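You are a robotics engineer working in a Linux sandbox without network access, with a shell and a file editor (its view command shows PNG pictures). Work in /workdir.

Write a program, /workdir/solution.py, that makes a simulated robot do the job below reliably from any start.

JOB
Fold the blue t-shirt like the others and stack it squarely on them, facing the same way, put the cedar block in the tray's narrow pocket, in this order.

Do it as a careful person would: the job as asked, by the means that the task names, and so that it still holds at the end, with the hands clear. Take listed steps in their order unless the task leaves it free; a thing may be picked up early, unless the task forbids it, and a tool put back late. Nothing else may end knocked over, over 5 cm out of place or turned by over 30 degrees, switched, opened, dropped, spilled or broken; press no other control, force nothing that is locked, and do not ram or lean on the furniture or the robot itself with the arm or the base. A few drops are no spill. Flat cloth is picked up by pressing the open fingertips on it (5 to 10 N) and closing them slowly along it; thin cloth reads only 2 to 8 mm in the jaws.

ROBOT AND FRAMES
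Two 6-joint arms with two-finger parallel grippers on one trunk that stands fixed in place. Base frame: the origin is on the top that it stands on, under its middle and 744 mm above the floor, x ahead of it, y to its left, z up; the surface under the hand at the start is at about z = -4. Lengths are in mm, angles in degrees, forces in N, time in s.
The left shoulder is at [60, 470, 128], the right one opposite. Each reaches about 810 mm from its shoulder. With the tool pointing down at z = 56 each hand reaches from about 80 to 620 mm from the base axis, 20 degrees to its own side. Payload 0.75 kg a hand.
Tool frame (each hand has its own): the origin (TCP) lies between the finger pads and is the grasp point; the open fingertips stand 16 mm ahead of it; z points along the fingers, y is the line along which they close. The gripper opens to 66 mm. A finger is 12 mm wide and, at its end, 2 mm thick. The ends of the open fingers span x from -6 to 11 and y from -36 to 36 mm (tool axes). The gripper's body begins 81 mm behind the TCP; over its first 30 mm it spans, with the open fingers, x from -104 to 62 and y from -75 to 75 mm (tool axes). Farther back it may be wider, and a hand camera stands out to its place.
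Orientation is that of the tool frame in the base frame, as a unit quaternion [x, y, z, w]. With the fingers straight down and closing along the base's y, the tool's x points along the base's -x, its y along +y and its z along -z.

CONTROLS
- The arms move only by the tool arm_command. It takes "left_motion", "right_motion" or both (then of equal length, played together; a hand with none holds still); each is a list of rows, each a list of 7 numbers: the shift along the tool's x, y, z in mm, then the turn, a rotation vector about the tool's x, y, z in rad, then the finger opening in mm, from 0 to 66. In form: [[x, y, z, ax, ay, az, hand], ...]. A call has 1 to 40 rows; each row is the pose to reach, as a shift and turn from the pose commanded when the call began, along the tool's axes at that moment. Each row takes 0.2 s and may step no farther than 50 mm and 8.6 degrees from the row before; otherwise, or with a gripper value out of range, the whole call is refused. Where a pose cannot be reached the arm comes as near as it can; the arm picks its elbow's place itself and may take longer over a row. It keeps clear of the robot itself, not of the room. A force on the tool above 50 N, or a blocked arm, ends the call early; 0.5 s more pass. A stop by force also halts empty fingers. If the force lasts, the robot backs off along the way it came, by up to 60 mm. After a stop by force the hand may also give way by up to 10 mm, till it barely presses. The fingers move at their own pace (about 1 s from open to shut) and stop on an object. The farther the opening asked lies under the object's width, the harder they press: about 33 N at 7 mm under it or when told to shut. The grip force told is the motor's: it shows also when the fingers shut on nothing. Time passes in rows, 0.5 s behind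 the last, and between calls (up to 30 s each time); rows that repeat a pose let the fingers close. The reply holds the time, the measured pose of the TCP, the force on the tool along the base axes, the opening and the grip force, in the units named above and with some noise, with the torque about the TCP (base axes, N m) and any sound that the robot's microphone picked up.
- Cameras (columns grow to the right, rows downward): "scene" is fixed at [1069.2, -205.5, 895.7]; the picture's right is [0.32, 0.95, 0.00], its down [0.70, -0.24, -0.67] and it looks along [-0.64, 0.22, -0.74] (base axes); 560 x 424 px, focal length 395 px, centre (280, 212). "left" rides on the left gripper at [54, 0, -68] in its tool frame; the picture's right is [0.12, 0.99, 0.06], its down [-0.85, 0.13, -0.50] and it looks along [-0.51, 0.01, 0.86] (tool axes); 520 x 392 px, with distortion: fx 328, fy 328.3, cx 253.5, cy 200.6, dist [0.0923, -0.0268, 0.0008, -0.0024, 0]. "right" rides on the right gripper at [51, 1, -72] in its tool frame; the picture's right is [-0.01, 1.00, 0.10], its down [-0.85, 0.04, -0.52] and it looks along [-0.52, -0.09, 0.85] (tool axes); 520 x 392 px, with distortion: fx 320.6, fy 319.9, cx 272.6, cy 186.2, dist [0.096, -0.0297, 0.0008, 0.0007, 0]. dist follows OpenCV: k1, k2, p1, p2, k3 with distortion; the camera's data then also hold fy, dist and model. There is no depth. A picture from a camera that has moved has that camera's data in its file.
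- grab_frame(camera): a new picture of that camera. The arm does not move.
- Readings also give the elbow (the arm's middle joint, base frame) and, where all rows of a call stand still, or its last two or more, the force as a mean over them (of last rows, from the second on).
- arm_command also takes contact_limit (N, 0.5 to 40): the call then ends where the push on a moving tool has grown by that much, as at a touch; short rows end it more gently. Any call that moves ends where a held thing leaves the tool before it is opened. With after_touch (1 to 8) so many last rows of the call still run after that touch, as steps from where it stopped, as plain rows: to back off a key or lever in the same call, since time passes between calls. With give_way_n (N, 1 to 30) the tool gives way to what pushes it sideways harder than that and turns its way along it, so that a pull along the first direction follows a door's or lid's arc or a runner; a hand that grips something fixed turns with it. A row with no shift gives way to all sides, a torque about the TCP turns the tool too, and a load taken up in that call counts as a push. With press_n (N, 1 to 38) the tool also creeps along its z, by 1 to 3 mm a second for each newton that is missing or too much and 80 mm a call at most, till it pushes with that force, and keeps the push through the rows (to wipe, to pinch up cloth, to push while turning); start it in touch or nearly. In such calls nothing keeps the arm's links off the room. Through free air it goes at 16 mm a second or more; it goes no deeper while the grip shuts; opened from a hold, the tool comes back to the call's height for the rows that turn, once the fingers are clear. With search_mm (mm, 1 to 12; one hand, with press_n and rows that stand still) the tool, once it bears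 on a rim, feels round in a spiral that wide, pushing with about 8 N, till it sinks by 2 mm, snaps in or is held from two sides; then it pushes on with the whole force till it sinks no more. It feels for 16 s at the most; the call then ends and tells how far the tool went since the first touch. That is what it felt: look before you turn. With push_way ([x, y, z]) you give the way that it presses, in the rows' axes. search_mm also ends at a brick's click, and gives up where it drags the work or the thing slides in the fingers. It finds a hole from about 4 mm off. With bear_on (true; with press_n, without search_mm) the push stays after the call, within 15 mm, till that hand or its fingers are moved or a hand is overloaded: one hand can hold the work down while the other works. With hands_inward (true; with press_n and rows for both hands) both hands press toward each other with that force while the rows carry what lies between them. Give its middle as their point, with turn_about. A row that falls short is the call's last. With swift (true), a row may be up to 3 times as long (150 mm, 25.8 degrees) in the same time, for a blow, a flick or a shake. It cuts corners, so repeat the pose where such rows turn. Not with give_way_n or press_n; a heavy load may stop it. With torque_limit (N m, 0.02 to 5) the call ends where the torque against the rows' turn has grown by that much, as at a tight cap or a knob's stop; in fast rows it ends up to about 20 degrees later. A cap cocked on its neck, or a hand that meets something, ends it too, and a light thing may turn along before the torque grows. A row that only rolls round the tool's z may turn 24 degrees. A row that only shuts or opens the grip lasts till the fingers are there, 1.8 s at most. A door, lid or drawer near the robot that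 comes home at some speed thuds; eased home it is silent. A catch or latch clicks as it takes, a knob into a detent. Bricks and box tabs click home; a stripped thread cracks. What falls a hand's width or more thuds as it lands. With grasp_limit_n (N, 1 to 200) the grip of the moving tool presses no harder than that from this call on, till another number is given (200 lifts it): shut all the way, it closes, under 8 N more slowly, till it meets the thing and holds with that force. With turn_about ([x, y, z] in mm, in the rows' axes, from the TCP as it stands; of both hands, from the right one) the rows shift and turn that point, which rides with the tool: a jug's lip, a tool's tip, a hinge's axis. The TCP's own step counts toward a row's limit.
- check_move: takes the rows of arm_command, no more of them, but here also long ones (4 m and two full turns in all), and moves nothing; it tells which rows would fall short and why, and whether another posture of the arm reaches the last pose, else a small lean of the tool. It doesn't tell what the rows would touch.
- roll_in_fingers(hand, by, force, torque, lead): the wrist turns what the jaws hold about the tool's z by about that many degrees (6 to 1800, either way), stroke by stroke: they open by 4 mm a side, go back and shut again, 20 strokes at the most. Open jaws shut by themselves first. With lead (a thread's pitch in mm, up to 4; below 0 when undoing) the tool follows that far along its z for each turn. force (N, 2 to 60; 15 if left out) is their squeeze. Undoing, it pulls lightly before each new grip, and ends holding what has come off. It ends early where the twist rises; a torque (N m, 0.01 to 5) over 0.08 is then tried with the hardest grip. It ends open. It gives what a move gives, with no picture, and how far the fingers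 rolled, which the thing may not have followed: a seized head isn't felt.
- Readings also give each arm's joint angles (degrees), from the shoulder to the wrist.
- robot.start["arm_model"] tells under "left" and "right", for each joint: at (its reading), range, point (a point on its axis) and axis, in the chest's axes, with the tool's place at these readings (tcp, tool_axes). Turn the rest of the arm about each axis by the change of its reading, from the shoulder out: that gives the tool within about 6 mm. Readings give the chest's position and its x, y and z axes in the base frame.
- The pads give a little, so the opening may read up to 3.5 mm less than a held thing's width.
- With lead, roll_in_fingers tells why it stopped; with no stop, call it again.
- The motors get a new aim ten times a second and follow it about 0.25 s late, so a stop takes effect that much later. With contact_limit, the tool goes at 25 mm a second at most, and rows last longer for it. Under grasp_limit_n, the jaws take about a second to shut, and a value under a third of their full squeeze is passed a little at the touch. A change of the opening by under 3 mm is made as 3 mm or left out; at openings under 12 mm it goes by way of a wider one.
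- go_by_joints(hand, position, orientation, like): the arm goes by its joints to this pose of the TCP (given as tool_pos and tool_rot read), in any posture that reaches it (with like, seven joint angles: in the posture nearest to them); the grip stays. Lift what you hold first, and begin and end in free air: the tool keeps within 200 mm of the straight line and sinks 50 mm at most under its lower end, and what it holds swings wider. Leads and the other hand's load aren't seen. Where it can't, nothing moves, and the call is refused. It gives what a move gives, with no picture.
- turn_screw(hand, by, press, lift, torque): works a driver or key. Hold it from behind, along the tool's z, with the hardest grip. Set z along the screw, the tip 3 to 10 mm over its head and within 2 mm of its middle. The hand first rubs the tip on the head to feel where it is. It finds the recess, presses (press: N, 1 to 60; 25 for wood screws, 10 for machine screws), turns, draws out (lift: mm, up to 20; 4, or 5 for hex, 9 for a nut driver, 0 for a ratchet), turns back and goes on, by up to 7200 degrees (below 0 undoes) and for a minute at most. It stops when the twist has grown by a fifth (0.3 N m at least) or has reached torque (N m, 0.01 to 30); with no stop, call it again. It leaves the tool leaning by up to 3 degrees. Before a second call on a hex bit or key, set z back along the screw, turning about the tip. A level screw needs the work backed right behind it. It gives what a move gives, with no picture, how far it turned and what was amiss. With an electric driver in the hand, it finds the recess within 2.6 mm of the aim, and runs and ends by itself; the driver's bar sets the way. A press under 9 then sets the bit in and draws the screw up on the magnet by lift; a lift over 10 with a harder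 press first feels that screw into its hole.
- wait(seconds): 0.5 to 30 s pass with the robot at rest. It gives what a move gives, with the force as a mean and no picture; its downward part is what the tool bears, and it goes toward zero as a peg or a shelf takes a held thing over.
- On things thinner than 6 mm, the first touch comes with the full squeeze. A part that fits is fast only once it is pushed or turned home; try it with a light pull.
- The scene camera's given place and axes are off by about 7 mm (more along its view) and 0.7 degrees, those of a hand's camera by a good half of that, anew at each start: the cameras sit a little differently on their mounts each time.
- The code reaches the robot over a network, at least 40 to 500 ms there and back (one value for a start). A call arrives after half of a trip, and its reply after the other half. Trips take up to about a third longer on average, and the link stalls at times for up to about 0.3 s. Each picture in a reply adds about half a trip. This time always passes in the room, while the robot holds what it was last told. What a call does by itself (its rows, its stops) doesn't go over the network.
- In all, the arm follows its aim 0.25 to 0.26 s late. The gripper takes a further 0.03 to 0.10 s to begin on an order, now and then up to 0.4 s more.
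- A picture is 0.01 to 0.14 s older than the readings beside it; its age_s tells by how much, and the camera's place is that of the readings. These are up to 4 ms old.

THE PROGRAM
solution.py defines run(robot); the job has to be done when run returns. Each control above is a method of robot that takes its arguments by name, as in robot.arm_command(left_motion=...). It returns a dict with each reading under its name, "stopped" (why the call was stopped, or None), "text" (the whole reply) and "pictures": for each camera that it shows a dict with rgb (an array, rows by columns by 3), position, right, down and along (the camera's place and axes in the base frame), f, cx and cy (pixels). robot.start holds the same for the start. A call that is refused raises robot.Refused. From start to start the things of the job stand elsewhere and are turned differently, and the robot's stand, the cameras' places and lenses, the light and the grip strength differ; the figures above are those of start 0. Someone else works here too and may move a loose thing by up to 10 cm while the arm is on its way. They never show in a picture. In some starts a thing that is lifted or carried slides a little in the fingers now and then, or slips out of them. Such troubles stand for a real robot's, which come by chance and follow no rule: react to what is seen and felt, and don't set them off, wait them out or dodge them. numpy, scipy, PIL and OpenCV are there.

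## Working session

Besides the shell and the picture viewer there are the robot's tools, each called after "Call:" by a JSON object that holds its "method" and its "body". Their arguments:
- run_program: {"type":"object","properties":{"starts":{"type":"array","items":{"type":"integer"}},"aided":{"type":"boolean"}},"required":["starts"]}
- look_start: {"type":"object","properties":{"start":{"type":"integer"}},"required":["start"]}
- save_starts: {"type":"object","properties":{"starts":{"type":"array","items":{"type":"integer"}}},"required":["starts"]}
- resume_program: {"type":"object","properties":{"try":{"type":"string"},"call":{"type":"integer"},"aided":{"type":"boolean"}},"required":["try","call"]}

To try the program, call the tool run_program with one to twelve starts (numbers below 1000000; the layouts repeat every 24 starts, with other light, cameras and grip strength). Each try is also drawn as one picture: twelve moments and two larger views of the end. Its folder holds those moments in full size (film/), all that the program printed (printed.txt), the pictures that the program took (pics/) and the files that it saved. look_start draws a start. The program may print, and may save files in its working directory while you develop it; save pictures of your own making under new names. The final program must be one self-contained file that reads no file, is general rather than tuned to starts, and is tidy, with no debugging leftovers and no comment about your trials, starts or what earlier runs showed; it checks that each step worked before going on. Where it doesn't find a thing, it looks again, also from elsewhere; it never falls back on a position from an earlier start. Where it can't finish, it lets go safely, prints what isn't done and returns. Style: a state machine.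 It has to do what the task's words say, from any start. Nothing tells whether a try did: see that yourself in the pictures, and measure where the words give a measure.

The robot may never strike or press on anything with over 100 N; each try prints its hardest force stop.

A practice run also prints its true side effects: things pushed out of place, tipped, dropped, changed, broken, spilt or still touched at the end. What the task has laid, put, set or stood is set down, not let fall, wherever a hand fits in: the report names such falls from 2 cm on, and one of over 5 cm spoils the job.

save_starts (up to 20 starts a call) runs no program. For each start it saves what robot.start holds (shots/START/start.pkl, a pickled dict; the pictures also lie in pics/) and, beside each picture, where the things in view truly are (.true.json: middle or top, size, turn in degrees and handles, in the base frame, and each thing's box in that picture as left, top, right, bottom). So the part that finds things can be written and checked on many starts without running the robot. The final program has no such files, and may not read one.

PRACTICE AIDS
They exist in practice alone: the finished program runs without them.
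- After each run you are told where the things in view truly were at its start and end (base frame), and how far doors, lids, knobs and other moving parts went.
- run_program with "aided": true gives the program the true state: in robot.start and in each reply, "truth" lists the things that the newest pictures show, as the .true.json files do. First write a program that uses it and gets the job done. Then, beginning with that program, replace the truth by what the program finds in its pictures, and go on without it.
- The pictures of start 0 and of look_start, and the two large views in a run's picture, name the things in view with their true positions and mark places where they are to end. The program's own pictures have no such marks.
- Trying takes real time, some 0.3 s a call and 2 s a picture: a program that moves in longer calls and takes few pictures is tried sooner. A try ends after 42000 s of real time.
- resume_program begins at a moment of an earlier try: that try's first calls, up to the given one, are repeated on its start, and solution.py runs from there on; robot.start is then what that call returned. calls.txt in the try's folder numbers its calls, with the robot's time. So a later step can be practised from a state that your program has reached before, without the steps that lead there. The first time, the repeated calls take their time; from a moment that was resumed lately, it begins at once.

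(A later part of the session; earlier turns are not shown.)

```bash
cd /workdir && cat src/j_job.py
```

```text
# ---------------------------------------------------------------- the job

BLOCK_PARK = np.array([135.0, -85.0])
DRAW_END = np.array([340.0, -40.0])
SPREAD_END, SLEEVE_SPAN = np.array([470.0, 150.0]), 440.0
HEM_END, HEM_ANGLE = np.array([140.0, 140.0]), -10.0
FOLD_END, FOLD_ANGLE, FOLD_LINE = np.array([230.0, 210.0]), -45.0, 220.0
TRAY_STAND, TRAY_ANGLE = np.array([330.0, -240.0]), 90.0

SHIRT_GOAL = "the blue shirt is not folded squarely on the pile"
BLOCK_GOAL = "the cedar block is not in the tray's narrow pocket"
TRAY_GOAL = "the tray is not back in its place"


class Job:
    """Each state does one step, checks it, and names the next state."""

    TRIES = {"gauge": 2, "survey": 3, "park_block": 6, "inspect": 20, "draw_out": 4, "spread": 3, "lay_flat": 5,
             "halve": 3, "fetch_tray": 6, "stack": 3, "check_stack": 2, "return_tray": 6, "place_block": 6}

    def __init__(self, robot):
        self.rig = Rig(robot)
        self.undone = {SHIRT_GOAL, BLOCK_GOAL}
        self.shirt = self.block = self.tray = self.home = self.pile = self.pile_height = None
        self.stacked = False

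    def run(self):
        state, tries = "gauge", Counter()
        while state != "done":
            tries[state] += 1
            if tries[state] > self.TRIES[state]:
                state = self.instead_of(state)
                continue
            try:
                state = getattr(self, state)()
            except (Trouble, self.rig.robot.Refused) as trouble:
                print(f"{state}: {trouble}")
                let_go(self.rig)
                state = "inspect" if state in ("spread", "lay_flat", "halve", "stack") else state
        print("Not done: " + "; ".join(sorted(self.undone)) if self.undone else "Done.")

    def instead_of(self, state):
        """Where to go on when a state has used up its tries."""
        if state == "return_tray":
            return "place_block" if self.stacked else "done"
        return "return_tray" if TRAY_GOAL in self.undone and state != "place_block" else "done"

    def gauge(self):
        """Learns from the table's grain where the hands truly are and how high the table is."""
        rig, views = self.rig, []
        for side in SIDES:
            rig.swing(side, own_side(rig, side, *REST))
        for side in SIDES:
            for pose in GAUGE_POSES:
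                rig.move({side: [own_side(rig, side, *pose)]}, pace=46, trim=False)
                views.append(rig.look(side))
            rest(rig, side)
        if calibrate(rig, views) > 2.0:
            raise Trouble("the hands' views of the table do not agree")
        return "survey"

    def survey(self):
        self.see_tray()
        return "park_block"

    def see_tray(self):
        """Measures the tray and the pile's top shirt, after a search if they are not where they last were."""
        rig, dye = self.rig, "blue" if self.stacked else "green"
        last, self.tray = self.tray, None
        if last is None:
            last = Box(search(rig, dye_outline, dye).middle - [30, 0], 0.0, TRAY_LONG, TRAY_WIDE)
        rest(rig, "left")
        views = look_at_tray(rig, last.middle, last.angle)
        if self.stacked:
            self.tray = find_tray(rig, views, replace(last, middle=last.point(30), angle=last.angle + 180))
        else:
            self.pile, self.pile_height, _ = folded_shirt(rig, views, dye)
            self.tray = find_tray(rig, views, self.pile)
        return views

    def seek_block(self):
        """Where to look for the block: where it was last set down, or else where a search shows it."""
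        last, self.block = self.block, None
        return (last or search(self.rig, find_block)).middle

    def park_block(self):
        """Takes the block out of the shirt's way, to where the right hand can reach it."""
        rig, near = self.rig, self.seek_block()
        side, other = SIDES if near[1] > -40 else SIDES[::-1]
        rest(rig, other)
        take_block(rig, side, near)
        route = [np.minimum(rig.arms[side].tip[:2], [230, 250]), BLOCK_PARK]
        view = set_block_down(rig, side, route, outward(side, BLOCK_PARK), 17)
        self.block = block_near(rig, view, BLOCK_PARK)
        rest(rig, side)
        return "place_block" if self.stacked else "draw_out"

    def inspect(self):
        """Sees how far the shirt has come and picks the step that it needs."""
        self.shirt = None
        views = look_at_work(self.rig)
        try:
            self.shirt = shirt = find_shirt(self.rig, views)
        except Trouble:
            return "draw_out"
        body = Body(shirt, FOLD_ANGLE)
        if abs(body.angle - FOLD_ANGLE) < 15 and 280 < body.width < 350 and body.waviness < 15 and 195 < body.long < 265:
            return "fetch_tray"
        body = Body(shirt, 0.0)
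        if abs(body.angle) < 30 and 230 < body.width < 330 and body.waviness < 45 and shirt.area > 75000:
            chest = length(np.subtract(*body.sides(FOLD_LINE).values()))
            return "halve" if body.long > 380 and 285 < chest < 338 else "lay_flat"
        drawn_out = length(shirt.farthest(-90) - DRAW_END) < 220 and box_round(shirt.points).long > 320
        return "spread" if drawn_out else "draw_out"

    def draw_out(self):
        """Pulls the heap by the sleeve that sticks out to between both hands."""
        rig = self.rig
        last, self.shirt = self.shirt, None
        middle = (last or search(rig, find_shirt)).middle
        rest(rig, "right")
        heap = find_shirt(rig, [look_at(rig, "left", middle, 260, yaw) for yaw in (70, -10, -70)])
        inner = heap.rim[heap.rim[:, 1] < heap.middle[1]]
        sleeve = inner[np.linalg.norm(inner - heap.middle, axis=1).argmax()]
        inward = heap.inward(sleeve)
        pinch(rig, heap, {"left": (sleeve + 12 * inward, heading(-inward) - 25)}, flat=False)
        end = Pose(rig.spot(DRAW_END, 8), -90.0, 0.0)
        rig.move({"left": [rig.left.pose.shifted(z=36), end.shifted(z=28), end, end.but(grip=40.0),
                           end.but(grip=40.0).shifted(z=128)]})
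        return "inspect"

    def spread(self):
        """Lifts the shirt by both sleeves, so that it falls open, and lays it down with the hem toward the robot."""
        shirt = self.shirt
        right = shirt.farthest(heading(DRAW_END - shirt.middle))
        left = shirt.farthest(heading(shirt.middle - right) - 25)
        pinch(self.rig, shirt, {"right": (right + 14 * shirt.inward(right), heading(shirt.inward(right))),
                                "left": (left + 17 * shirt.inward(left), heading(shirt.inward(left)) + 35)})
        stations = [(-90, 190, 0), (-170, 385, 0), (-300, 385, -6), *[(-340, 375, -6)] * 3, (-310, 330, -6),
                    (-160, 170, -6), (-40, 60, -6), (0, 14, -6)]
        carry(self.rig, [(SPREAD_END + [ahead, 0], height, angle) for ahead, height, angle in stations], SLEEVE_SPAN)
        return "inspect"

    def lay_flat(self):
        """Hangs the shirt from the corners of its hem and lays it down at full length."""
        rig, body = self.rig, Body(self.shirt, 0.0)
        pinch(rig, self.shirt, {side: (corner + 10 * body.along - 15 * SIGN[side] * body.across, body.angle - 90 * SIGN[side])
                                for side, corner in body.corners.items()})
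        stations = [(120, 170), (250, 430), *[(430, 450)] * 4, (400, 405), (100, 90), (0, 12)]
        carry(rig, stroke(HEM_END, HEM_ANGLE, stations), hand_span(rig) + 4)
        return "inspect"

    def halve(self):
        """Lifts the shirt across its middle and lays it down with the lower half underneath."""
        rig, body = self.rig, Body(self.shirt, 0.0)
        pinch(rig, self.shirt, {side: (edge - 15 * SIGN[side] * body.across, body.angle - 90 * SIGN[side])
                                for side, edge in body.sides(FOLD_LINE).items()})
        stations = [(300, 270), (300, 265), (300, 260), (300, 260), (275, 235), (60, 45), (0, 12)]
        carry(rig, [(body.point(FOLD_LINE), 270, body.angle), *stroke(FOLD_END, FOLD_ANGLE, stations)], hand_span(rig) + 4)
        return "inspect"

    def move_tray(self, middle, angle, off, askew):
        """Slides the tray to a place, unless it is seen to stand there; tells whether it did."""
        self.see_tray()
        if length(self.tray.middle - middle) < off and abs(self.tray.angle - angle) < askew:
            return False
        self.home = self.home or self.tray
        self.undone.add(TRAY_GOAL)
        goal = replace(self.tray, middle=middle, angle=angle)
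        slide_tray(self.rig, self.tray, goal)
        self.tray = goal
        return True

    def fetch_tray(self):
        """Brings the pile within reach of both hands."""
        return "fetch_tray" if self.move_tray(TRAY_STAND, TRAY_ANGLE, 20, 8) else "stack"

    def stack(self):
        """Hangs the halved shirt along one side fold and lays it on the pile with both sides turned under."""
        rig, pile, slant = self.rig, self.pile, 18.0
        shirt = find_shirt(rig, look_at_work(rig))
        body = Body(shirt, FOLD_ANGLE)
        fold = body.point(15, 12 - pile.wide / 2)
        collar = shirt.edge(body.point(60, -14 - pile.wide / 2), body.along) - 18 * body.along + 16 * body.across
        if not 135 < length(collar - fold) < 210 or abs(body.angle - FOLD_ANGLE) > 20:
            return "inspect"
        angle = heading(collar - fold)
        pinch(rig, shirt, {"left": (fold, angle, slant), "right": (collar, angle + 215, slant, 6.0)}, 40.0, 8.0)
        half = hand_span(rig) / 2
        start, end = (fold + collar) / 2, pile.point(19 - pile.long / 2 + half)

        def hands(middle, angle, floor, left, right, slack, lean=0.0, grip=0.0):
            along, across = toward(angle), toward(angle + 90)
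            return [Pose(rig.spot(middle - SIGN[side] * (half - slack / 2) * along + aside * across, floor + height),
                         angle + 90 - 90 * SIGN[side], grip, lean * across + SIGN[side] * slant * along)
                    for side, (aside, height) in zip(SIDES, (left, right))]

        lift = [((30, 120), (30, 120), 4), ((60, 360), (60, 360), 6)]
        lay = [((-82, 343), (-76, 348), 9), ((136, 123), (162, 138), 8), ((136, 123), (162, 138), 8), ((18, 103), (19, 118), 5, 5),
               ((-55, 53), (-55, 61), 3, 10), ((-83, 21), (-80, 21), 0, 12), ((-83, 25), (-80, 25), 0, 12, 24.0),
               ((-92, 93), (-88, 93), 0, 10, 24.0)]
        poses = ([hands(start, angle, 0.0, *station) for station in lift]
                 + [hands(end, pile.angle, self.pile_height, *station) for station in lay])
        for part in (poses[:3], poses[3:]):
            rig.move(dict(zip(SIDES, zip(*part))), pace=44, trim=False)
        self.stacked = True
        return "check_stack"

    def check_stack(self):
        top, _, outline = folded_shirt(self.rig, self.see_tray(), "blue")
        edges = np.abs(self.pile.local(top.middle)) + np.abs([top.long - self.pile.long, top.wide - self.pile.wide]) / 2
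        if edges.max() > 25 or abs(wrap(top.angle - self.pile.angle)) > 12 or not top.holds(outline.rim, 15).all():
            raise Trouble("the shirt does not lie squarely on the pile")
        self.undone.discard(SHIRT_GOAL)
        return "return_tray"

    def return_tray(self):
        if self.home and self.move_tray(self.home.middle + [6, 0], self.home.angle, 20, 8):
            return "return_tray"
        self.undone.discard(TRAY_GOAL)
        return "place_block" if self.stacked else "done"

    def place_block(self):
        rig = self.rig
        if self.tray is None or self.block is None:
            self.see_tray()
        pocket, near = pocket_of(self.tray), self.seek_block()
        if near[1] > 40:
            return "park_block"
        rest(rig, "left")
        take_block(rig, "right", near)
        view = set_block_down(rig, "right", [pocket.point(110), pocket.middle], self.tray.angle, 30, TRAY_FLOOR)
        if not pocket.holds(block_in(rig, view, pocket).corners(), 3).all():
            raise Trouble("the block does not lie within the pocket")
        self.undone.discard(BLOCK_GOAL)
        rest(rig, "right")
        return "done"


def run(robot):
    Job(robot).run()
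```

Call:
{"method": "resume_program", "body": {"try": "028_start2", "call": 170, "aided": true}}

```text
start 2: the program ran to its end; ended at 316 s after 71 calls; force stops 0; side effects: linen tray was pushed out of place; picture: runs/029_start2/film.png
truly, at the start (base frame, mm): blue whale t-shirt middle [549.0, 512.0, 26.0], its own corners (two of the hem, then the upper outer ends) [[520.0, 495.0, 4.0], [546.0, 493.0, -3.0], [621.0, 436.0, -4.0], [507.0, 606.0, -3.0]], the middle of its top edge [590.0, 535.0, -3.0], 21% lying open; cedar block middle [386.0, 394.0, 5.0], turned 167.0 degrees; tray's narrow pocket top [393.0, -342.0, 0.0], turned 98.0 degrees
truly, at the end (base frame, mm): blue whale t-shirt middle [330.0, -164.0, 57.0], its own corners (two of the hem, then the upper outer ends) [[251.0, -140.0, 36.0], [322.0, -90.0, 21.0], [376.0, -233.0, 48.0], [282.0, -197.0, 39.0]], the middle of its top edge [349.0, -300.0, 43.0], 25% lying open; cedar block middle [138.0, -91.0, 5.0], turned -173.0 degrees; tray's narrow pocket top [332.0, -374.0, 0.0], turned 179.0 degrees; bamboo wardrobe tray middle [335.0, -249.0, 3.0], turned 179.0 degrees; folded green t-shirt middle [340.0, -213.0, 28.0]; folded yellow t-shirt middle [339.0, -211.0, 9.0]
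check_stack: the blue shirt does not show its front
check_stack: the blue shirt does not show its front
Not done: the blue shirt is not folded squarely on the pile; the cedar block is not in the tray's narrow pocket; the tray is not back in its place
```

```bash
cd /workdir && cat runs/029_start2/dev.txt | tail -40; cat dev/g4.py; ls runs/029_start2/pics | head -80; cat dev/sheet.py
```

```text
    r [ 240.8 -275.9  297.1] d=[0.5 0.  0.8] yaw=20 lean=[0. 0.] F=[1.5, 2.9, 3.1] w=66.1 g=0.1
[221] check_stack rows=10 t=287.7 real=315   
    r [ 336.9 -343.4  295.4] d=[ 1.9 -1.1 -0.9] yaw=90 lean=[0. 0.] F=[-4.5, -1.4, -4.6] w=66.1 g=0.2
[223] check_stack rows=7 t=289.8 real=317   
    r [ 411.3 -309.   296.5] d=[-1.  -2.8  0.2] yaw=140 lean=[0. 0.] F=[-6.9, -2.9, -5.5] w=66.1 g=0.0
    ~ fit_tray (np.float64(2.700535469048321), Box([ 335.1 -239.5] 89.6° 322x240))
    ~ folded_shirt TROUBLE the blue shirt does not show its front
!! TROUBLE check_stack the blue shirt does not show its front
[225] check_stack rows=2 t=292.4 real=321   
    l [330.2 440.3 259.2] d=[0.2 0.3 2.9] yaw=-20 lean=[0. 0.] F=[-1.4, -0.7, -0.2] w=65.8 g=0.0
[226] check_stack rows=2 t=293.3 real=321   
    r [ 412.9 -307.8  296.6] d=[ 0.6 -1.5  0.4] yaw=140 lean=[0. 0.] F=[-5.9, -2.6, -4.8] w=66.1 g=0.0
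[227] check_stack rows=1 t=294.1 real=322   
    l [331.5 440.  259.4] d=[1.5 0.  3.2] yaw=-20 lean=[0. 0.] F=[1.4, -0.7, 1.8] w=65.8 g=0.1
[228] check_stack rows=16 t=297.9 real=325   
    r [ 329.1 -437.9  256.3] d=[-0.9  2.1  0. ] yaw=20 lean=[0. 0.] F=[5.2, 1.2, 3.0] w=66.1 g=0.1
== check_stack+ 228
[229] check_stack rows=1 t=298.6 real=325   
    l [331.1 440.  256.1] d=[ 1.1  0.  -0.2] yaw=-20 lean=[0. 0.] F=[3.1, -0.1, 2.1] w=65.8 g=0.2
[230] check_stack rows=9 t=301.0 real=327   
    r [ 263.2 -167.3  295.1] d=[-0.6  0.9 -1.1] yaw=-45 lean=[0. 0.] F=[-2.2, -5.5, -5.5] w=66.1 g=0.1
[232] check_stack rows=9 t=303.4 real=329   
    r [ 240.6 -272.3  297.5] d=[0.2 1.6 1.2] yaw=20 lean=[0. 0.] F=[2.4, 3.7, 2.6] w=66.1 g=0.0
[234] check_stack rows=10 t=306.1 real=332   
    r [ 335.8 -340.9  295.7] d=[ 0.7 -0.6 -0.6] yaw=90 lean=[0. 0.] F=[-3.7, -2.1, -4.3] w=66.1 g=0.1
[236] check_stack rows=7 t=308.2 real=334   
    r [ 411.5 -305.5  297. ] d=[-0.8 -1.2  0.8] yaw=140 lean=[0. 0.] F=[-6.1, -2.2, -4.6] w=66.1 g=0.1
    ~ fit_tray (np.float64(2.736986354550732), Box([ 334.1 -240.5] 89.6° 319x237))
    ~ folded_shirt TROUBLE the blue shirt does not show its front
!! TROUBLE check_stack the blue shirt does not show its front
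[238] check_stack rows=2 t=310.9 real=338   
    l [330.9 440.1 255.7] d=[ 0.9  0.1 -0.5] yaw=-20 lean=[0. 0.] F=[3.0, -1.3, 2.6] w=65.8 g=0.1
[239] check_stack rows=2 t=311.8 real=338   
    r [ 412.  -305.2  297.1] d=[-0.3 -1.   0.8] yaw=140 lean=[0. 0.] F=[-4.4, -1.9, -3.3] w=66.1 g=0.1
[240] check_stack rows=1 t=312.6 real=339   
    l [331.  440.1 255.8] d=[ 1.   0.1 -0.4] yaw=-20 lean=[0. 0.] F=[3.1, -0.8, 2.8] w=65.8 g=0.1
[241] check_stack rows=16 t=316.3 real=342   
    r [ 329.5 -438.9  255.8] d=[-0.5  1.1 -0.5] yaw=20 lean=[0. 0.] F=[5.2, 1.0, 3.4] w=66.1 g=0.0
== return_tray 241
== end 241
_move = Rig.move
def move(rig, ways, **k):
    if rig.robot.label == 'stack' and k.get('pace') == 44:
        for i in range(len(ways['left'])):
            r = _move(rig, {s: [w[i]] for s, w in ways.items()}, **k); rig.look('scene'); rig.look('right')
        return r
    return _move(rig, ways, **k)
Rig.move = move
199_right.json
199_right.png
202_left.json
202_left.png
203_right.json
203_right.png
205_left.json
205_left.png
206_right.json
206_right.png
208_left.json
208_left.png
209_right.json
209_right.png
211_left.json
211_left.png
212_right.json
212_right.png
218_scene.json
218_scene.png
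219_right.json
219_right.png
221_scene.json
221_scene.png
222_right.json
222_right.png
224_scene.json
224_scene.png
225_right.json
225_right.png
227_scene.json
227_scene.png
228_right.json
228_right.png
230_scene.json
230_scene.png
231_right.json
231_right.png
233_scene.json
233_scene.png
234_right.json
234_right.png
236_scene.json
236_scene.png
237_right.json
237_right.png
239_scene.json
239_scene.png
240_right.json
240_right.png
242_scene.json
242_scene.png
243_right.json
243_right.png
245_scene.json
245_scene.png
246_right.json
246_right.png
249_right.json
249_right.png
251_right.json
251_right.png
253_right.json
253_right.png
256_right.json
256_right.png
263_right.json
263_right.png
265_right.json
265_right.png
268_right.json
268_right.png
270_right.json
270_right.png
"""sheet.py runglob cams slice scale [columns]"""
import sys,glob,cv2,os
sys.path.insert(0,'/workdir/dev')
from vis import grid
ims=[]; sc=float(sys.argv[4]) if len(sys.argv)>4 else 1
for run in sum([sorted(glob.glob('/workdir/runs/'+g)) for g in sys.argv[1].split(',')],[]):
    fs=[f for f in sorted(glob.glob(run+"/pics/*.png")) if "/000_" not in f]
    if sys.argv[2]!='all': fs=[f for f in fs if any(c in os.path.basename(f) for c in sys.argv[2].split(','))]
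    try: fs=eval('fs['+sys.argv[3]+']') if ':' in sys.argv[3] else [fs[int(i)] for i in sys.argv[3].split(',')]
    except IndexError: continue
    for f in fs:
        im=cv2.resize(cv2.imread(f),None,fx=sc,fy=sc,interpolation=cv2.INTER_AREA if sc<1 else cv2.INTER_CUBIC); cv2.putText(im,run.split('start')[-1]+' '+os.path.basename(f)[:-4],(4,16),0,0.5,(0,255,255),1); ims.append(im)
cv2.imwrite('/workdir/tmp/v.png',grid(ims,int(sys.argv[5]) if len(sys.argv)>5 else min(len(ims),max(1,int(1700/(560*sc))))))
```

```bash
cd /workdir && cat src/h_hands.py src/b_motion.py
```

```text
# ---------------------------------------------------------------- handling

BLOCK_HOLD = 8.0
BASE_ROOM = 195.0
ARM_PLATE = Box(shoulder("right")[:2], 0.0, 210.0, 210.0)


def pinch(rig, outline, spots, opening=36.0, press=6.0, flat=True):
    """Takes up the cloth at spots, a place and the angles for each hand, after a close look at them."""
    low = {side: rig.arms[side].level(rig.spot(xy, 11), WIDE, *angles) for side, (xy, *angles) in spots.items()}
    rig.move({side: [pose.shifted(z=130), pose.shifted(z=45)] for side, pose in low.items()})
    low = {side: pose.shifted(flat * shift_seen(rig, rig.look(side), outline, pose.tip[:2])).but(grip=opening)
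           for side, pose in low.items()}
    rig.move({side: [pose.shifted(z=40), pose.shifted(z=30), pose.shifted(z=20)] for side, pose in low.items()})
    rig.move({side: [pose] for side, pose in low.items()}, pace=15)
    rig.move({side: [pose] * 5 + [pose.but(grip=0.0)] for side, pose in low.items()}, press_n=press)
    for side in spots:
        if rig.arms[side].opening < 1.0:
            raise Trouble(f"the {side} hand did not catch the cloth")


def hand_span(rig):
    return length(rig.left.tip - rig.right.tip)


def carry(rig, path, span):
    """Takes the cloth between both hands along a path of (middle, height, heading) and lets go at its end."""
    ways = {}
    for side in SIDES:
        way = [Pose(rig.spot(middle + SIGN[side] * span / 2 * toward(angle + 90), height), angle - 90 * SIGN[side], 0.0)
               for middle, height, angle in path]
        ways[side] = way + [way[-1].but(grip=36.0), way[-1].but(grip=36.0).shifted(z=80)]
    rig.move(ways, pace=44, trim=False)


def stroke(end, angle, stations):
    """A path for carry through stations of (distance from end along angle, height)."""
    return [(end + ahead * toward(angle), height, angle) for ahead, height in stations]


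def block_grips(rig, side, view, block):
    """Ways to grip the block, best first: by its ends, square to it, upright, and with room for the fingers."""
    grips = []
    for angle, size, other in (block.angle, block.long, block.wide), (block.angle + 90, block.wide, block.long):
        crowded = crowding(rig, view, block, angle, size)
        for askew, slant in product((0, -12, 12, -24, 24), (0, -10, -20)):
            yaw = wrap(angle + 90, outward(side, block.middle), 180) + askew
            opening = min(size + other * abs(np.radians(askew)) + 20, WIDE)
            pose = Pose(rig.spot(block.middle, BLOCK_HOLD), yaw, opening, slant * toward(yaw))
            grips.append((300 * crowded - size + 2 * abs(askew) - slant, size, pose))
    return [grip[1:] for grip in sorted(grips, key=lambda grip: grip[0])]


def take_block(rig, side, near):
    """Grips the block that lies near a place."""
    for _ in range(2):
        view = look_at(rig, side, near, 130, outward(side, near))
        block = block_near(rig, view, near)
        near = block.middle
    for size, low in block_grips(rig, side, view, block):
        if rig.is_clear(side, [low.shifted(z=z) for z in (120, 45, -5)]):
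            break
    else:
        raise Trouble("the hand cannot get at the block")
    rig.move({side: [low.shifted(z=z).but(grip=WIDE) for z in (120, 45)]})
    shift = block_near(rig, rig.look(side), near).middle - near
    if length(shift) > 10:
        raise Trouble("the block does not lie where it was seen")
    low = low.shifted(shift)
    rig.move({side: [low.shifted(z=30), low]}, pace=12)
    rig.move({side: [low.but(grip=0.0)]})
    if abs(rig.arms[side].opening - size) > 12:
        raise Trouble("the block is not in the fingers")


def set_block_down(rig, side, route, yaw, lift, floor=0.0):
    """Carries the block low along a route, sets it down at its end, and gives a view of it."""
    def hold(xy, height):
        inward = shoulder(side)[:2] - xy
        return Pose(rig.spot(xy, BLOCK_HOLD + height), yaw, 0.0, 0.45 * max(BASE_ROOM - length(inward), 0.0) * unit(inward))

    arm = rig.arms[side]
    end, opening = hold(route[-1], floor), min(arm.opening + 16, WIDE)
    rig.move({side: [arm.pose.shifted(z=lift), *(hold(xy, lift) for xy in np.linspace(*route, 5))]}, pace=30)
    if arm.opening < 15:
        raise Trouble("the block has left the fingers")
    rig.move({side: [arm.pose, end]}, pace=8)
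    rig.move({side: [end.but(grip=opening), end.but(grip=opening).shifted(z=50)]}, pace=25)
    return look_at(rig, side, route[-1], 120, yaw)


def tray_path(tray, goal):
    """The tray's places on its way to goal, bowed forward as far as it takes to pass the arm's base."""
    for bow in range(0, 130, 10):
        path = [replace(tray, middle=tray.middle + part * (goal.middle - tray.middle) + [bow * np.sin(np.pi * part), 0],
                        angle=tray.angle + min(1.15 * part, 1.0) * (goal.angle - tray.angle))
                for part in np.linspace(0.05, 1.0, 20)]
        rims = [np.linspace(box.corners(), np.roll(box.corners(), 1, 0)) for box in path[2:-3]]
        if not ARM_PLATE.holds(np.array(rims), 18).any():
            return path
    return [replace(tray, middle=goal.middle, angle=goal.angle)]


def slide_tray(rig, tray, goal):
    """Takes the tray by the pocket's outer wall and slides it over the table to goal."""
    def hold(box, height, grip):
        return Pose(rig.spot(box.point(-box.long / 2), height), box.angle + twist, grip)

    twist = min((-90, 90), key=lambda twist: max(abs(box.angle + twist - outward("right", box.point(-box.long / 2)))
                                                 for box in (tray, goal)))
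    rig.move({"right": [hold(tray, 150, WIDE), hold(tray, 100, WIDE)]})
    walls, tray = fit_tray(rig, [rig.look("right")], tray, np.arange(-2, 3), 6, [1.0])
    if walls < 0.35:
        raise Trouble("the tray does not stand where it was seen")
    rig.move({"right": [hold(tray, 70, 36.0), hold(tray, 50, 36.0), hold(tray, 30, 36.0)]})
    rig.move({"right": [hold(tray, 7, 36.0), hold(tray, 7, 0.0)]}, pace=15)
    wall = rig.right.opening
    if not 2.0 < wall < 10.0:
        raise Trouble("the tray's wall is not in the fingers")
    path = tray_path(tray, goal)
    rig.move({"right": [hold(box, 8, 0.0) for box in path]}, pace=25)
    # A tray that lags behind the turn pries the jaws apart; a stroke along its length brings it in line.
    end = path[-1]
    strokes = [replace(end, middle=end.point(ahead)) for ahead in (-70, -55, -40, 60)]
    away = next((box for box in strokes if box.corners()[:, 0].min() > ARM_PLATE.corners()[:, 0].max() + 20
                 and rig.is_clear("right", [hold(box, 0, 0.0)])), end)
    for _ in range(3):
        if rig.right.opening > wall + 0.6:
            rig.move({"right": [hold(away, 8, 0.0), hold(end, 8, 0.0)]}, pace=20)
    rig.move({"right": [hold(end, 8, 30.0), hold(end, 120, 30.0)]})


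def let_go(rig):
    """Sets down whatever the hands hold, opens them and takes them away."""
    mishaps = Trouble, rig.robot.Refused
    lower = {side: [arm.pose.but(tip=rig.spot(arm.pose.tip[:2], 10))] for side, arm in rig.arms.items()
             if arm.pose.grip < 1.0 < arm.opening and arm.pose.tip[2] > rig.table + 20}
    if lower:
        with suppress(*mishaps):
            rig.move(lower, pace=20, contact_limit=18)
    for side, arm in rig.arms.items():
        pose = arm.pose.but(grip=min(arm.opening + 25, WIDE))
        with suppress(*mishaps):
            rig.move({side: [pose, pose.shifted(z=max(rig.table + 150 - pose.tip[2], 0))]})
    for side in SIDES:
        with suppress(*mishaps):
            rest(rig, side)


# ---------------------------------------------------------------- the arms

JOINT_FRICTION = np.array([0.25, 0.52, 0.6, 0.35, 0.2, 0.4])


@dataclass(frozen=True)
class Pose:
    """Where the fingertips truly are to be, how the tool is turned, and the opening."""
    tip: np.ndarray
    yaw: float
    grip: float
    lean: np.ndarray = field(default_factory=lambda: np.zeros(2))

    def but(self, **changes):
        return replace(self, **changes)

    def shifted(self, xy=(0.0, 0.0), z=0.0):
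        return self.but(tip=self.tip + at(xy, z))

    def blend(self, other, part):
        return Pose(*(a + (b - a) * part for a, b in zip(vars(self).values(), vars(other).values())))


class Arm:
    """One arm: what it was told, what it reads, and how its readings err."""

    def __init__(self, side, reply):
        self.side = side
        self.error = np.zeros(15)
        self.slip = np.zeros(6)
        self.hidden = self.wood = None
        self.read(reply)
        self.restart(self.opening)

    def read(self, reply):
        self.tcp = np.array(reply[self.side + "_tool_pos"], float)
        self.axes = Rotation.from_quat(reply[self.side + "_tool_rot"]).as_matrix()
        self.joints = joints_of(self.side, self.tcp, self.axes)
        self.opening = reply[self.side + "_grip_width"]
        self.squeeze = reply[self.side + "_grasp_force"]

    def misreading(self, joints, error=None):
        """True less read joint angles: fixed offsets and the links' flex."""
        error = self.error if error is None else error
        q = np.moveaxis(np.radians(joints), -1, 0)
        zero = np.zeros_like(q[0])
        reach = 0.6 * (np.sin(q[1] + ELBOW_BEND) + np.sin(q[1] + q[2]))
        return error[:6] + np.stack([zero, error[6] * reach, zero, error[7] * np.sin(q[3]),
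                                     error[8] * np.sin(q[1] + q[2] + q[4]), zero], -1)

    def lag(self, joints):
        """Read less commanded joint angles: sag and friction."""
        upper, fore = np.sin(np.radians(joints[1]) + ELBOW_BEND), np.sin(np.radians(joints[1] + joints[2]))
        return np.array([0.0, 0.65 * (upper + fore), 0.72 * fore, 0.0, 0.0, 0.0]) - JOINT_FRICTION * self.slip

    @property
    def tip(self):
        tcp, axes = pose_of(self.side, self.joints + self.misreading(self.joints))
        return tcp + FINGERTIP * axes[:, 2]

    def restart(self, grip):
        """Takes the pose that is read as the one that was meant."""
        axes = pose_of(self.side, self.joints + self.misreading(self.joints))[1]
        lean = unit(axes[:2, 2]) * np.degrees(np.arccos(np.clip(-axes[2, 2], -1, 1)))
        yaw = heading(-(turn([-lean[1], lean[0], 0.0]) @ axes)[:2, 0])
        self.pose = Pose(self.tip, wrap(yaw, self.joints[0]), grip, lean)
        self.aim = self.joints
        self.command = pose_of(self.side, self.joints - self.lag(self.joints))

    def reachable(self, pose):
        """The pose, leaned away from the shoulder as far as it takes to reach it."""
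        outward = unit((pose.tip - shoulder(self.side))[:2])
        for extra in range(85):
            if reaches(self.side, pose.tip, tool_axes(pose.yaw, pose.lean + extra * outward)):
                return pose.but(lean=pose.lean + extra * outward)
        raise Trouble(f"the {self.side} hand cannot reach {np.round(pose.tip)}")

    def command_for(self, pose):
        """The command that brings the fingertips to pose, coming from the one before."""
        axes = tool_axes(pose.yaw, pose.lean)
        joints = joints_of(self.side, pose.tip - FINGERTIP * axes[:, 2], axes)
        joints = joints - self.misreading(joints)
        self.slip = np.clip(self.slip + np.clip(wrap(joints - self.aim) / 0.6, -1, 1), -1, 1)
        self.aim = joints
        return pose_of(self.side, joints - self.lag(joints))

    def row(self, place, axes, grip):
        """A command as the robot takes it: from the last one, in the tool's axes."""
        origin, frame = self.command
        return np.r_[frame.T @ (place - origin), Rotation.from_matrix(frame.T @ axes).as_rotvec(), np.clip(grip, 0, 66)].tolist()

    def level(self, tip, grip, yaw, slant=0.0, bank=0.0):
        """The pose at tip nearest to yaw and to the lean slant, with the line of closing tilted by bank."""
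        choices = [(swing, lean) for swing in range(-60, 61, 5) for lean in range(-34, 51, 2)]
        for swing, lean in sorted(choices, key=lambda c: np.hypot(1.5 * c[0], c[1] - slant)):
            pose = Pose(tip, yaw + swing, grip, lean * toward(yaw + swing) + bank * toward(yaw + swing - 90))
            if reaches(self.side, tip + [0, 0, 30], tool_axes(pose.yaw, pose.lean)):
                return pose
        raise Trouble(f"the {self.side} hand cannot reach {np.round(tip)}")


class Rig:
    """Both arms and the cameras."""

    def __init__(self, robot):
        self.robot = robot
        self.arms = {side: Arm(side, robot.start) for side in SIDES}
        self.left, self.right = self.arms.values()
        self.table = -4.0

    def spot(self, xy, height=0.0):
        return at(xy, self.table + height)

    def look(self, camera):
        return View(self.robot.grab_frame(camera=camera)["pictures"][camera], self.arms.get(camera))

    def swing(self, side, pose):
        """Takes a hand through free air to pose by its joints, with the elbow up."""
        arm = self.arms[side]
        pose = arm.reachable(pose.but(grip=arm.pose.grip))
        place, axes = arm.command_for(pose)
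        like = np.insert(arm.aim * [-SIGN[side], 1, 1, -SIGN[side], 1, -SIGN[side]], 2, 0.0)
        reply = self.robot.go_by_joints(hand=side, position=place.tolist(), like=like.tolist(),
                                        orientation=Rotation.from_matrix(axes).as_quat().tolist())
        arm.read(reply)
        if reply["stopped"]:
            arm.restart(pose.grip)
            raise Trouble(f"a move ended early: {reply['stopped']}")
        arm.pose, arm.command = pose, (place, axes)

    def is_clear(self, side, poses):
        """Whether the arm can pass through poses without meeting the robot itself."""
        arm = copy(self.arms[side])
        rows = [arm.row(*arm.command_for(arm.reachable(pose)), pose.grip) for pose in poses]
        return "short" not in self.robot.check_move(**{side + "_motion": rows})["text"]

    def move(self, ways, pace=42.0, trim=True, **options):
        """Moves the hands together through their lists of poses, pace mm a row at most."""
        rows = {side: [] for side in ways}
        for goals in zip(*ways.values()):
            legs = {side: (self.arms[side].pose, self.arms[side].reachable(goal)) for side, goal in zip(ways, goals)}
            count = int(np.ceil(max(max(length(b.tip - a.tip) / pace, 1.0,
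                                        np.hypot(b.yaw - a.yaw, length(b.lean - a.lean)) / 7.5)
                                    for a, b in legs.values())))
            for k in range(1, count + 1):
                self._extend(rows, {side: self.arms[side].reachable(a.blend(b, k / count))
                                    for side, (a, b) in legs.items()})
        count = len(next(iter(rows.values())))
        for first in range(0, count, 40):
            reply = self._send({side: r[first:first + 40] for side, r in rows.items()}, options)
            if reply["stopped"]:
                return reply
        for arm in (self.arms[side] for side in ways):
            place, axes = arm.command
            if "press_n" in options:
                creep = axes[:, 2] * ((arm.tcp - place) @ axes[:, 2] + 1.0)
                arm.command = place + creep, axes
                arm.pose = arm.pose.but(tip=arm.pose.tip + creep)
            elif trim:
                arm.command = place + 0.7 * np.clip(arm.tip - arm.pose.tip, -12, 12), axes
        return reply

    def _extend(self, rows, poses):
        """Adds the rows that lead to poses, each within the robot's step limits."""
        steps = {}
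        for side, pose in poses.items():
            arm = self.arms[side]
            place, axes = rows[side][-1][:2] if rows[side] else arm.command
            new_place, new_axes = arm.command_for(pose)
            twist = np.degrees(Rotation.from_matrix(axes.T @ new_axes).as_rotvec())
            steps[side] = place, axes, new_place - place, twist
            arm.pose = pose
        count = 1 + int(max(max(length(shift) / 49.5, length(twist) / 8.5) for _, _, shift, twist in steps.values()))
        for side, (place, axes, shift, twist) in steps.items():
            rows[side] += [(place + shift * k / count, axes @ turn(twist * k / count), poses[side].grip)
                           for k in range(1, count + 1)]

    def _send(self, rows, options):
        motions = {side + "_motion": [self.arms[side].row(*step) for step in way] for side, way in rows.items()}
        reply = self.robot.arm_command(**motions, **options)
        short = "out of reach" in reply["text"]
        for arm in self.arms.values():
            arm.read(reply)
        for side, way in rows.items():
            arm = self.arms[side]
            if reply["stopped"] or short:
                arm.restart(0.0 if arm.squeeze > 5 else arm.opening)
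            else:
                arm.command = way[-1][:2]
        if short or (reply["stopped"] and "contact_limit" not in options):
            raise Trouble(f"a move ended early: {reply['stopped'] or 'out of reach'}")
        return reply
```

```bash
cd /workdir && python3 dev/sheet.py 029_start2 scene,right 5:25 0.65 5 && grep -n "stack" -A2 runs/029_start2/dev.txt | sed -n 30,90p | cut -c1-160
```

```text
32-    r [342.   64.3 351.8] d=[ 0.3 -0.3 -4.4] yaw=132 lean=[ 7. 50.] F=[0.5, 0.8, -3.3] w=3.2 g=4.7
33:[192] stack rows=9 t=264.3 real=145   
34-    l [ 263.  -118.7  376.3] d=[ 0.1 -1.3 -1. ] yaw=-92 lean=[ 12. -55.] F=[-3.2, 7.5, -6.8] w=3.2 g=33.0
35-    r [ 263.  -264.5  380.3] d=[ 0.  -2.7 -1.9] yaw=88 lean=[ 1. 18.] F=[3.3, 2.9, 4.5] w=2.9 g=3.1
36:[195] stack rows=8 t=266.6 real=173   
37-    l [ 481.1 -125.6  158.3] d=[0.3 0.3 1. ] yaw=-92 lean=[ 22. -50.] F=[-7.8, 8.3, -1.2] w=2.9 g=32.9
38-    r [ 500.8 -273.3  171.5] d=[ 0.1 -1.1 -0.8] yaw=88 lean=[ 1. 18.] F=[-7.4, -2.5, -1.5] w=2.9 g=3.2
39:[198] stack rows=1 t=267.6 real=184   
40-    l [ 481.9 -127.3  159.8] d=[ 1.1 -1.3  2.5] yaw=-92 lean=[ 22. -50.] F=[-8.7, 8.7, -0.5] w=2.9 g=32.6
41-    r [ 501.7 -272.5  171.2] d=[ 1.  -0.4 -1.1] yaw=88 lean=[ 1. 18.] F=[-7.3, -0.7, -2.3] w=2.9 g=3.8
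42:[201] stack rows=4 t=269.7 real=216   
43-    l [ 362.  -120.   129.5] d=[-0.9 -0.4 -7.8] yaw=-92 lean=[ 11. -32.] F=[1.4, -0.6, -3.0] w=2.9 g=32.9
44-    r [ 359.3 -270.3  149.1] d=[ 1.5 -2.6 -3.2] yaw=88 lean=[ 6. 18.] F=[4.8, 2.0, 1.2] w=2.3 g=33.2
45:[204] stack rows=3 t=271.1 real=249   
46-    l [ 288.5 -115.5   85.9] d=[-1.5  0.  -1.3] yaw=-92 lean=[  9. -18.] F=[-3.8, 10.5, -2.1] w=2.9 g=33.2
47-    r [ 284.9 -268.1   94.6] d=[ 1.1 -2.4 -0.7] yaw=88 lean=[11. 18.] F=[3.9, 2.3, 0.3] w=2.3 g=33.0
48:[207] stack rows=2 t=272.2 real=272   
49-    l [ 262.6 -112.5   49.7] d=[ 0.4  0.3 -5.5] yaw=-92 lean=[ 11. -18.] F=[4.9, -10.4, -0.2] w=2.9 g=32.9
50-    r [ 259.2 -267.8   55.7] d=[ 0.4 -1.7  0.4] yaw=88 lean=[13. 17.] F=[3.1, 1.1, 2.0] w=2.3 g=33.1
51:[210] stack rows=1 t=273.7 real=290   
52-    l [ 261.8 -110.7   50.8] d=[-0.4  2.2 -8.5] yaw=-92 lean=[ 11. -18.] F=[0.1, 0.1, -2.6] w=24.1 g=0.0
53-    r [ 256.7 -270.1   55.1] d=[-2.1 -4.  -4.2] yaw=88 lean=[13. 17.] F=[0.5, -0.6, -3.1] w=24.1 g=0.0
54:[213] stack rows=2 t=274.8 real=302   
55-    l [ 253.  -113.3  123.8] d=[-0.1 -0.8 -3.5] yaw=-92 lean=[  9. -18.] F=[0.4, -0.5, -3.3] w=24.1 g=0.1
56-    r [ 252.2 -267.4  126.6] d=[ 1.4 -1.6 -0.6] yaw=88 lean=[11. 18.] F=[0.3, -0.6, -4.0] w=24.1 g=0.1
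57:== check_stack 215
58:[216] check_stack rows=14 t=278.4 real=307   
59-    l [329.3 439.3 258.9] d=[-0.7 -0.7  2.6] yaw=-20 lean=[0. 0.] F=[-2.6, -0.7, -3.2] w=65.8 g=0.1
60:[217] check_stack rows=18 t=282.6 real=310   
61-    r [ 264.6 -171.4  293.9] d=[ 0.9 -1.2 -2.4] yaw=-45 lean=[0. 0.] F=[-2.7, -5.1, -4.6] w=66.1 g=0.1
62:[219] check_stack rows=9 t=285.0 real=312   
63-    r [ 240.8 -275.9  297.1] d=[0.5 0.  0.8] yaw=20 lean=[0. 0.] F=[1.5, 2.9, 3.1] w=66.1 g=0.1
64:[221] check_stack rows=10 t=287.7 real=315   
65-    r [ 336.9 -343.4  295.4] d=[ 1.9 -1.1 -0.9] yaw=90 lean=[0. 0.] F=[-4.5, -1.4, -4.6] w=66.1 g=0.2
66:[223] check_stack rows=7 t=289.8 real=317   
67-    r [ 411.3 -309.   296.5] d=[-1.  -2.8  0.2] yaw=140 lean=[0. 0.] F=[-6.9, -2.9, -5.5] w=66.1 g=0.0
68-    ~ fit_tray (np.float64(2.700535469048321), Box([ 335.1 -239.5] 89.6° 322x240))
--
70:!! TROUBLE check_stack the blue shirt does not show its front
71:[225] check_stack rows=2 t=292.4 real=321   
72-    l [330.2 440.3 259.2] d=[0.2 0.3 2.9] yaw=-20 lean=[0. 0.] F=[-1.4, -0.7, -0.2] w=65.8 g=0.0
73:[226] check_stack rows=2 t=293.3 real=321   
74-    r [ 412.9 -307.8  296.6] d=[ 0.6 -1.5  0.4] yaw=140 lean=[0. 0.] F=[-5.9, -2.6, -4.8] w=66.1 g=0.0
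75:[227] check_stack rows=1 t=294.1 real=322   
76-    l [331.5 440.  259.4] d=[1.5 0.  3.2] yaw=-20 lean=[0. 0.] F=[1.4, -0.7, 1.8] w=65.8 g=0.1
77:[228] check_stack rows=16 t=297.9 real=325   
78-    r [ 329.1 -437.9  256.3] d=[-0.9  2.1  0. ] yaw=20 lean=[0. 0.] F=[5.2, 1.2, 3.0] w=66.1 g=0.1
79:== check_stack+ 228
80:[229] check_stack rows=1 t=298.6 real=325   
81-    l [331.1 440.  256.1] d=[ 1.1  0.  -0.2] yaw=-20 lean=[0. 0.] F=[3.1, -0.1, 2.1] w=65.8 g=0.2
82:[230] check_stack rows=9 t=301.0 real=327   
83-    r [ 263.2 -167.3  295.1] d=[-0.6  0.9 -1.1] yaw=-45 lean=[0. 0.] F=[-2.2, -5.5, -5.5] w=66.1 g=0.1
84:[232] check_stack rows=9 t=303.4 real=329   
85-    r [ 240.6 -272.3  297.5] d=[0.2 1.6 1.2] yaw=20 lean=[0. 0.] F=[2.4, 3.7, 2.6] w=66.1 g=0.0
86:[234] check_stack rows=10 t=306.1 real=332   
87-    r [ 335.8 -340.9  295.7] d=[ 0.7 -0.6 -0.6] yaw=90 lean=[0. 0.] F=[-3.7, -2.1, -4.3] w=66.1 g=0.1
88:[236] check_stack rows=7 t=308.2 real=334   
89-    r [ 411.5 -305.5  297. ] d=[-0.8 -1.2  0.8] yaw=140 lean=[0. 0.] F=[-6.1, -2.2, -4.6] w=66.1 g=0.1
90-    ~ fit_tray (np.float64(2.736986354550732), Box([ 334.1 -240.5] 89.6° 319x237))
--
92:!! TROUBLE check_stack the blue shirt does not show its front
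```

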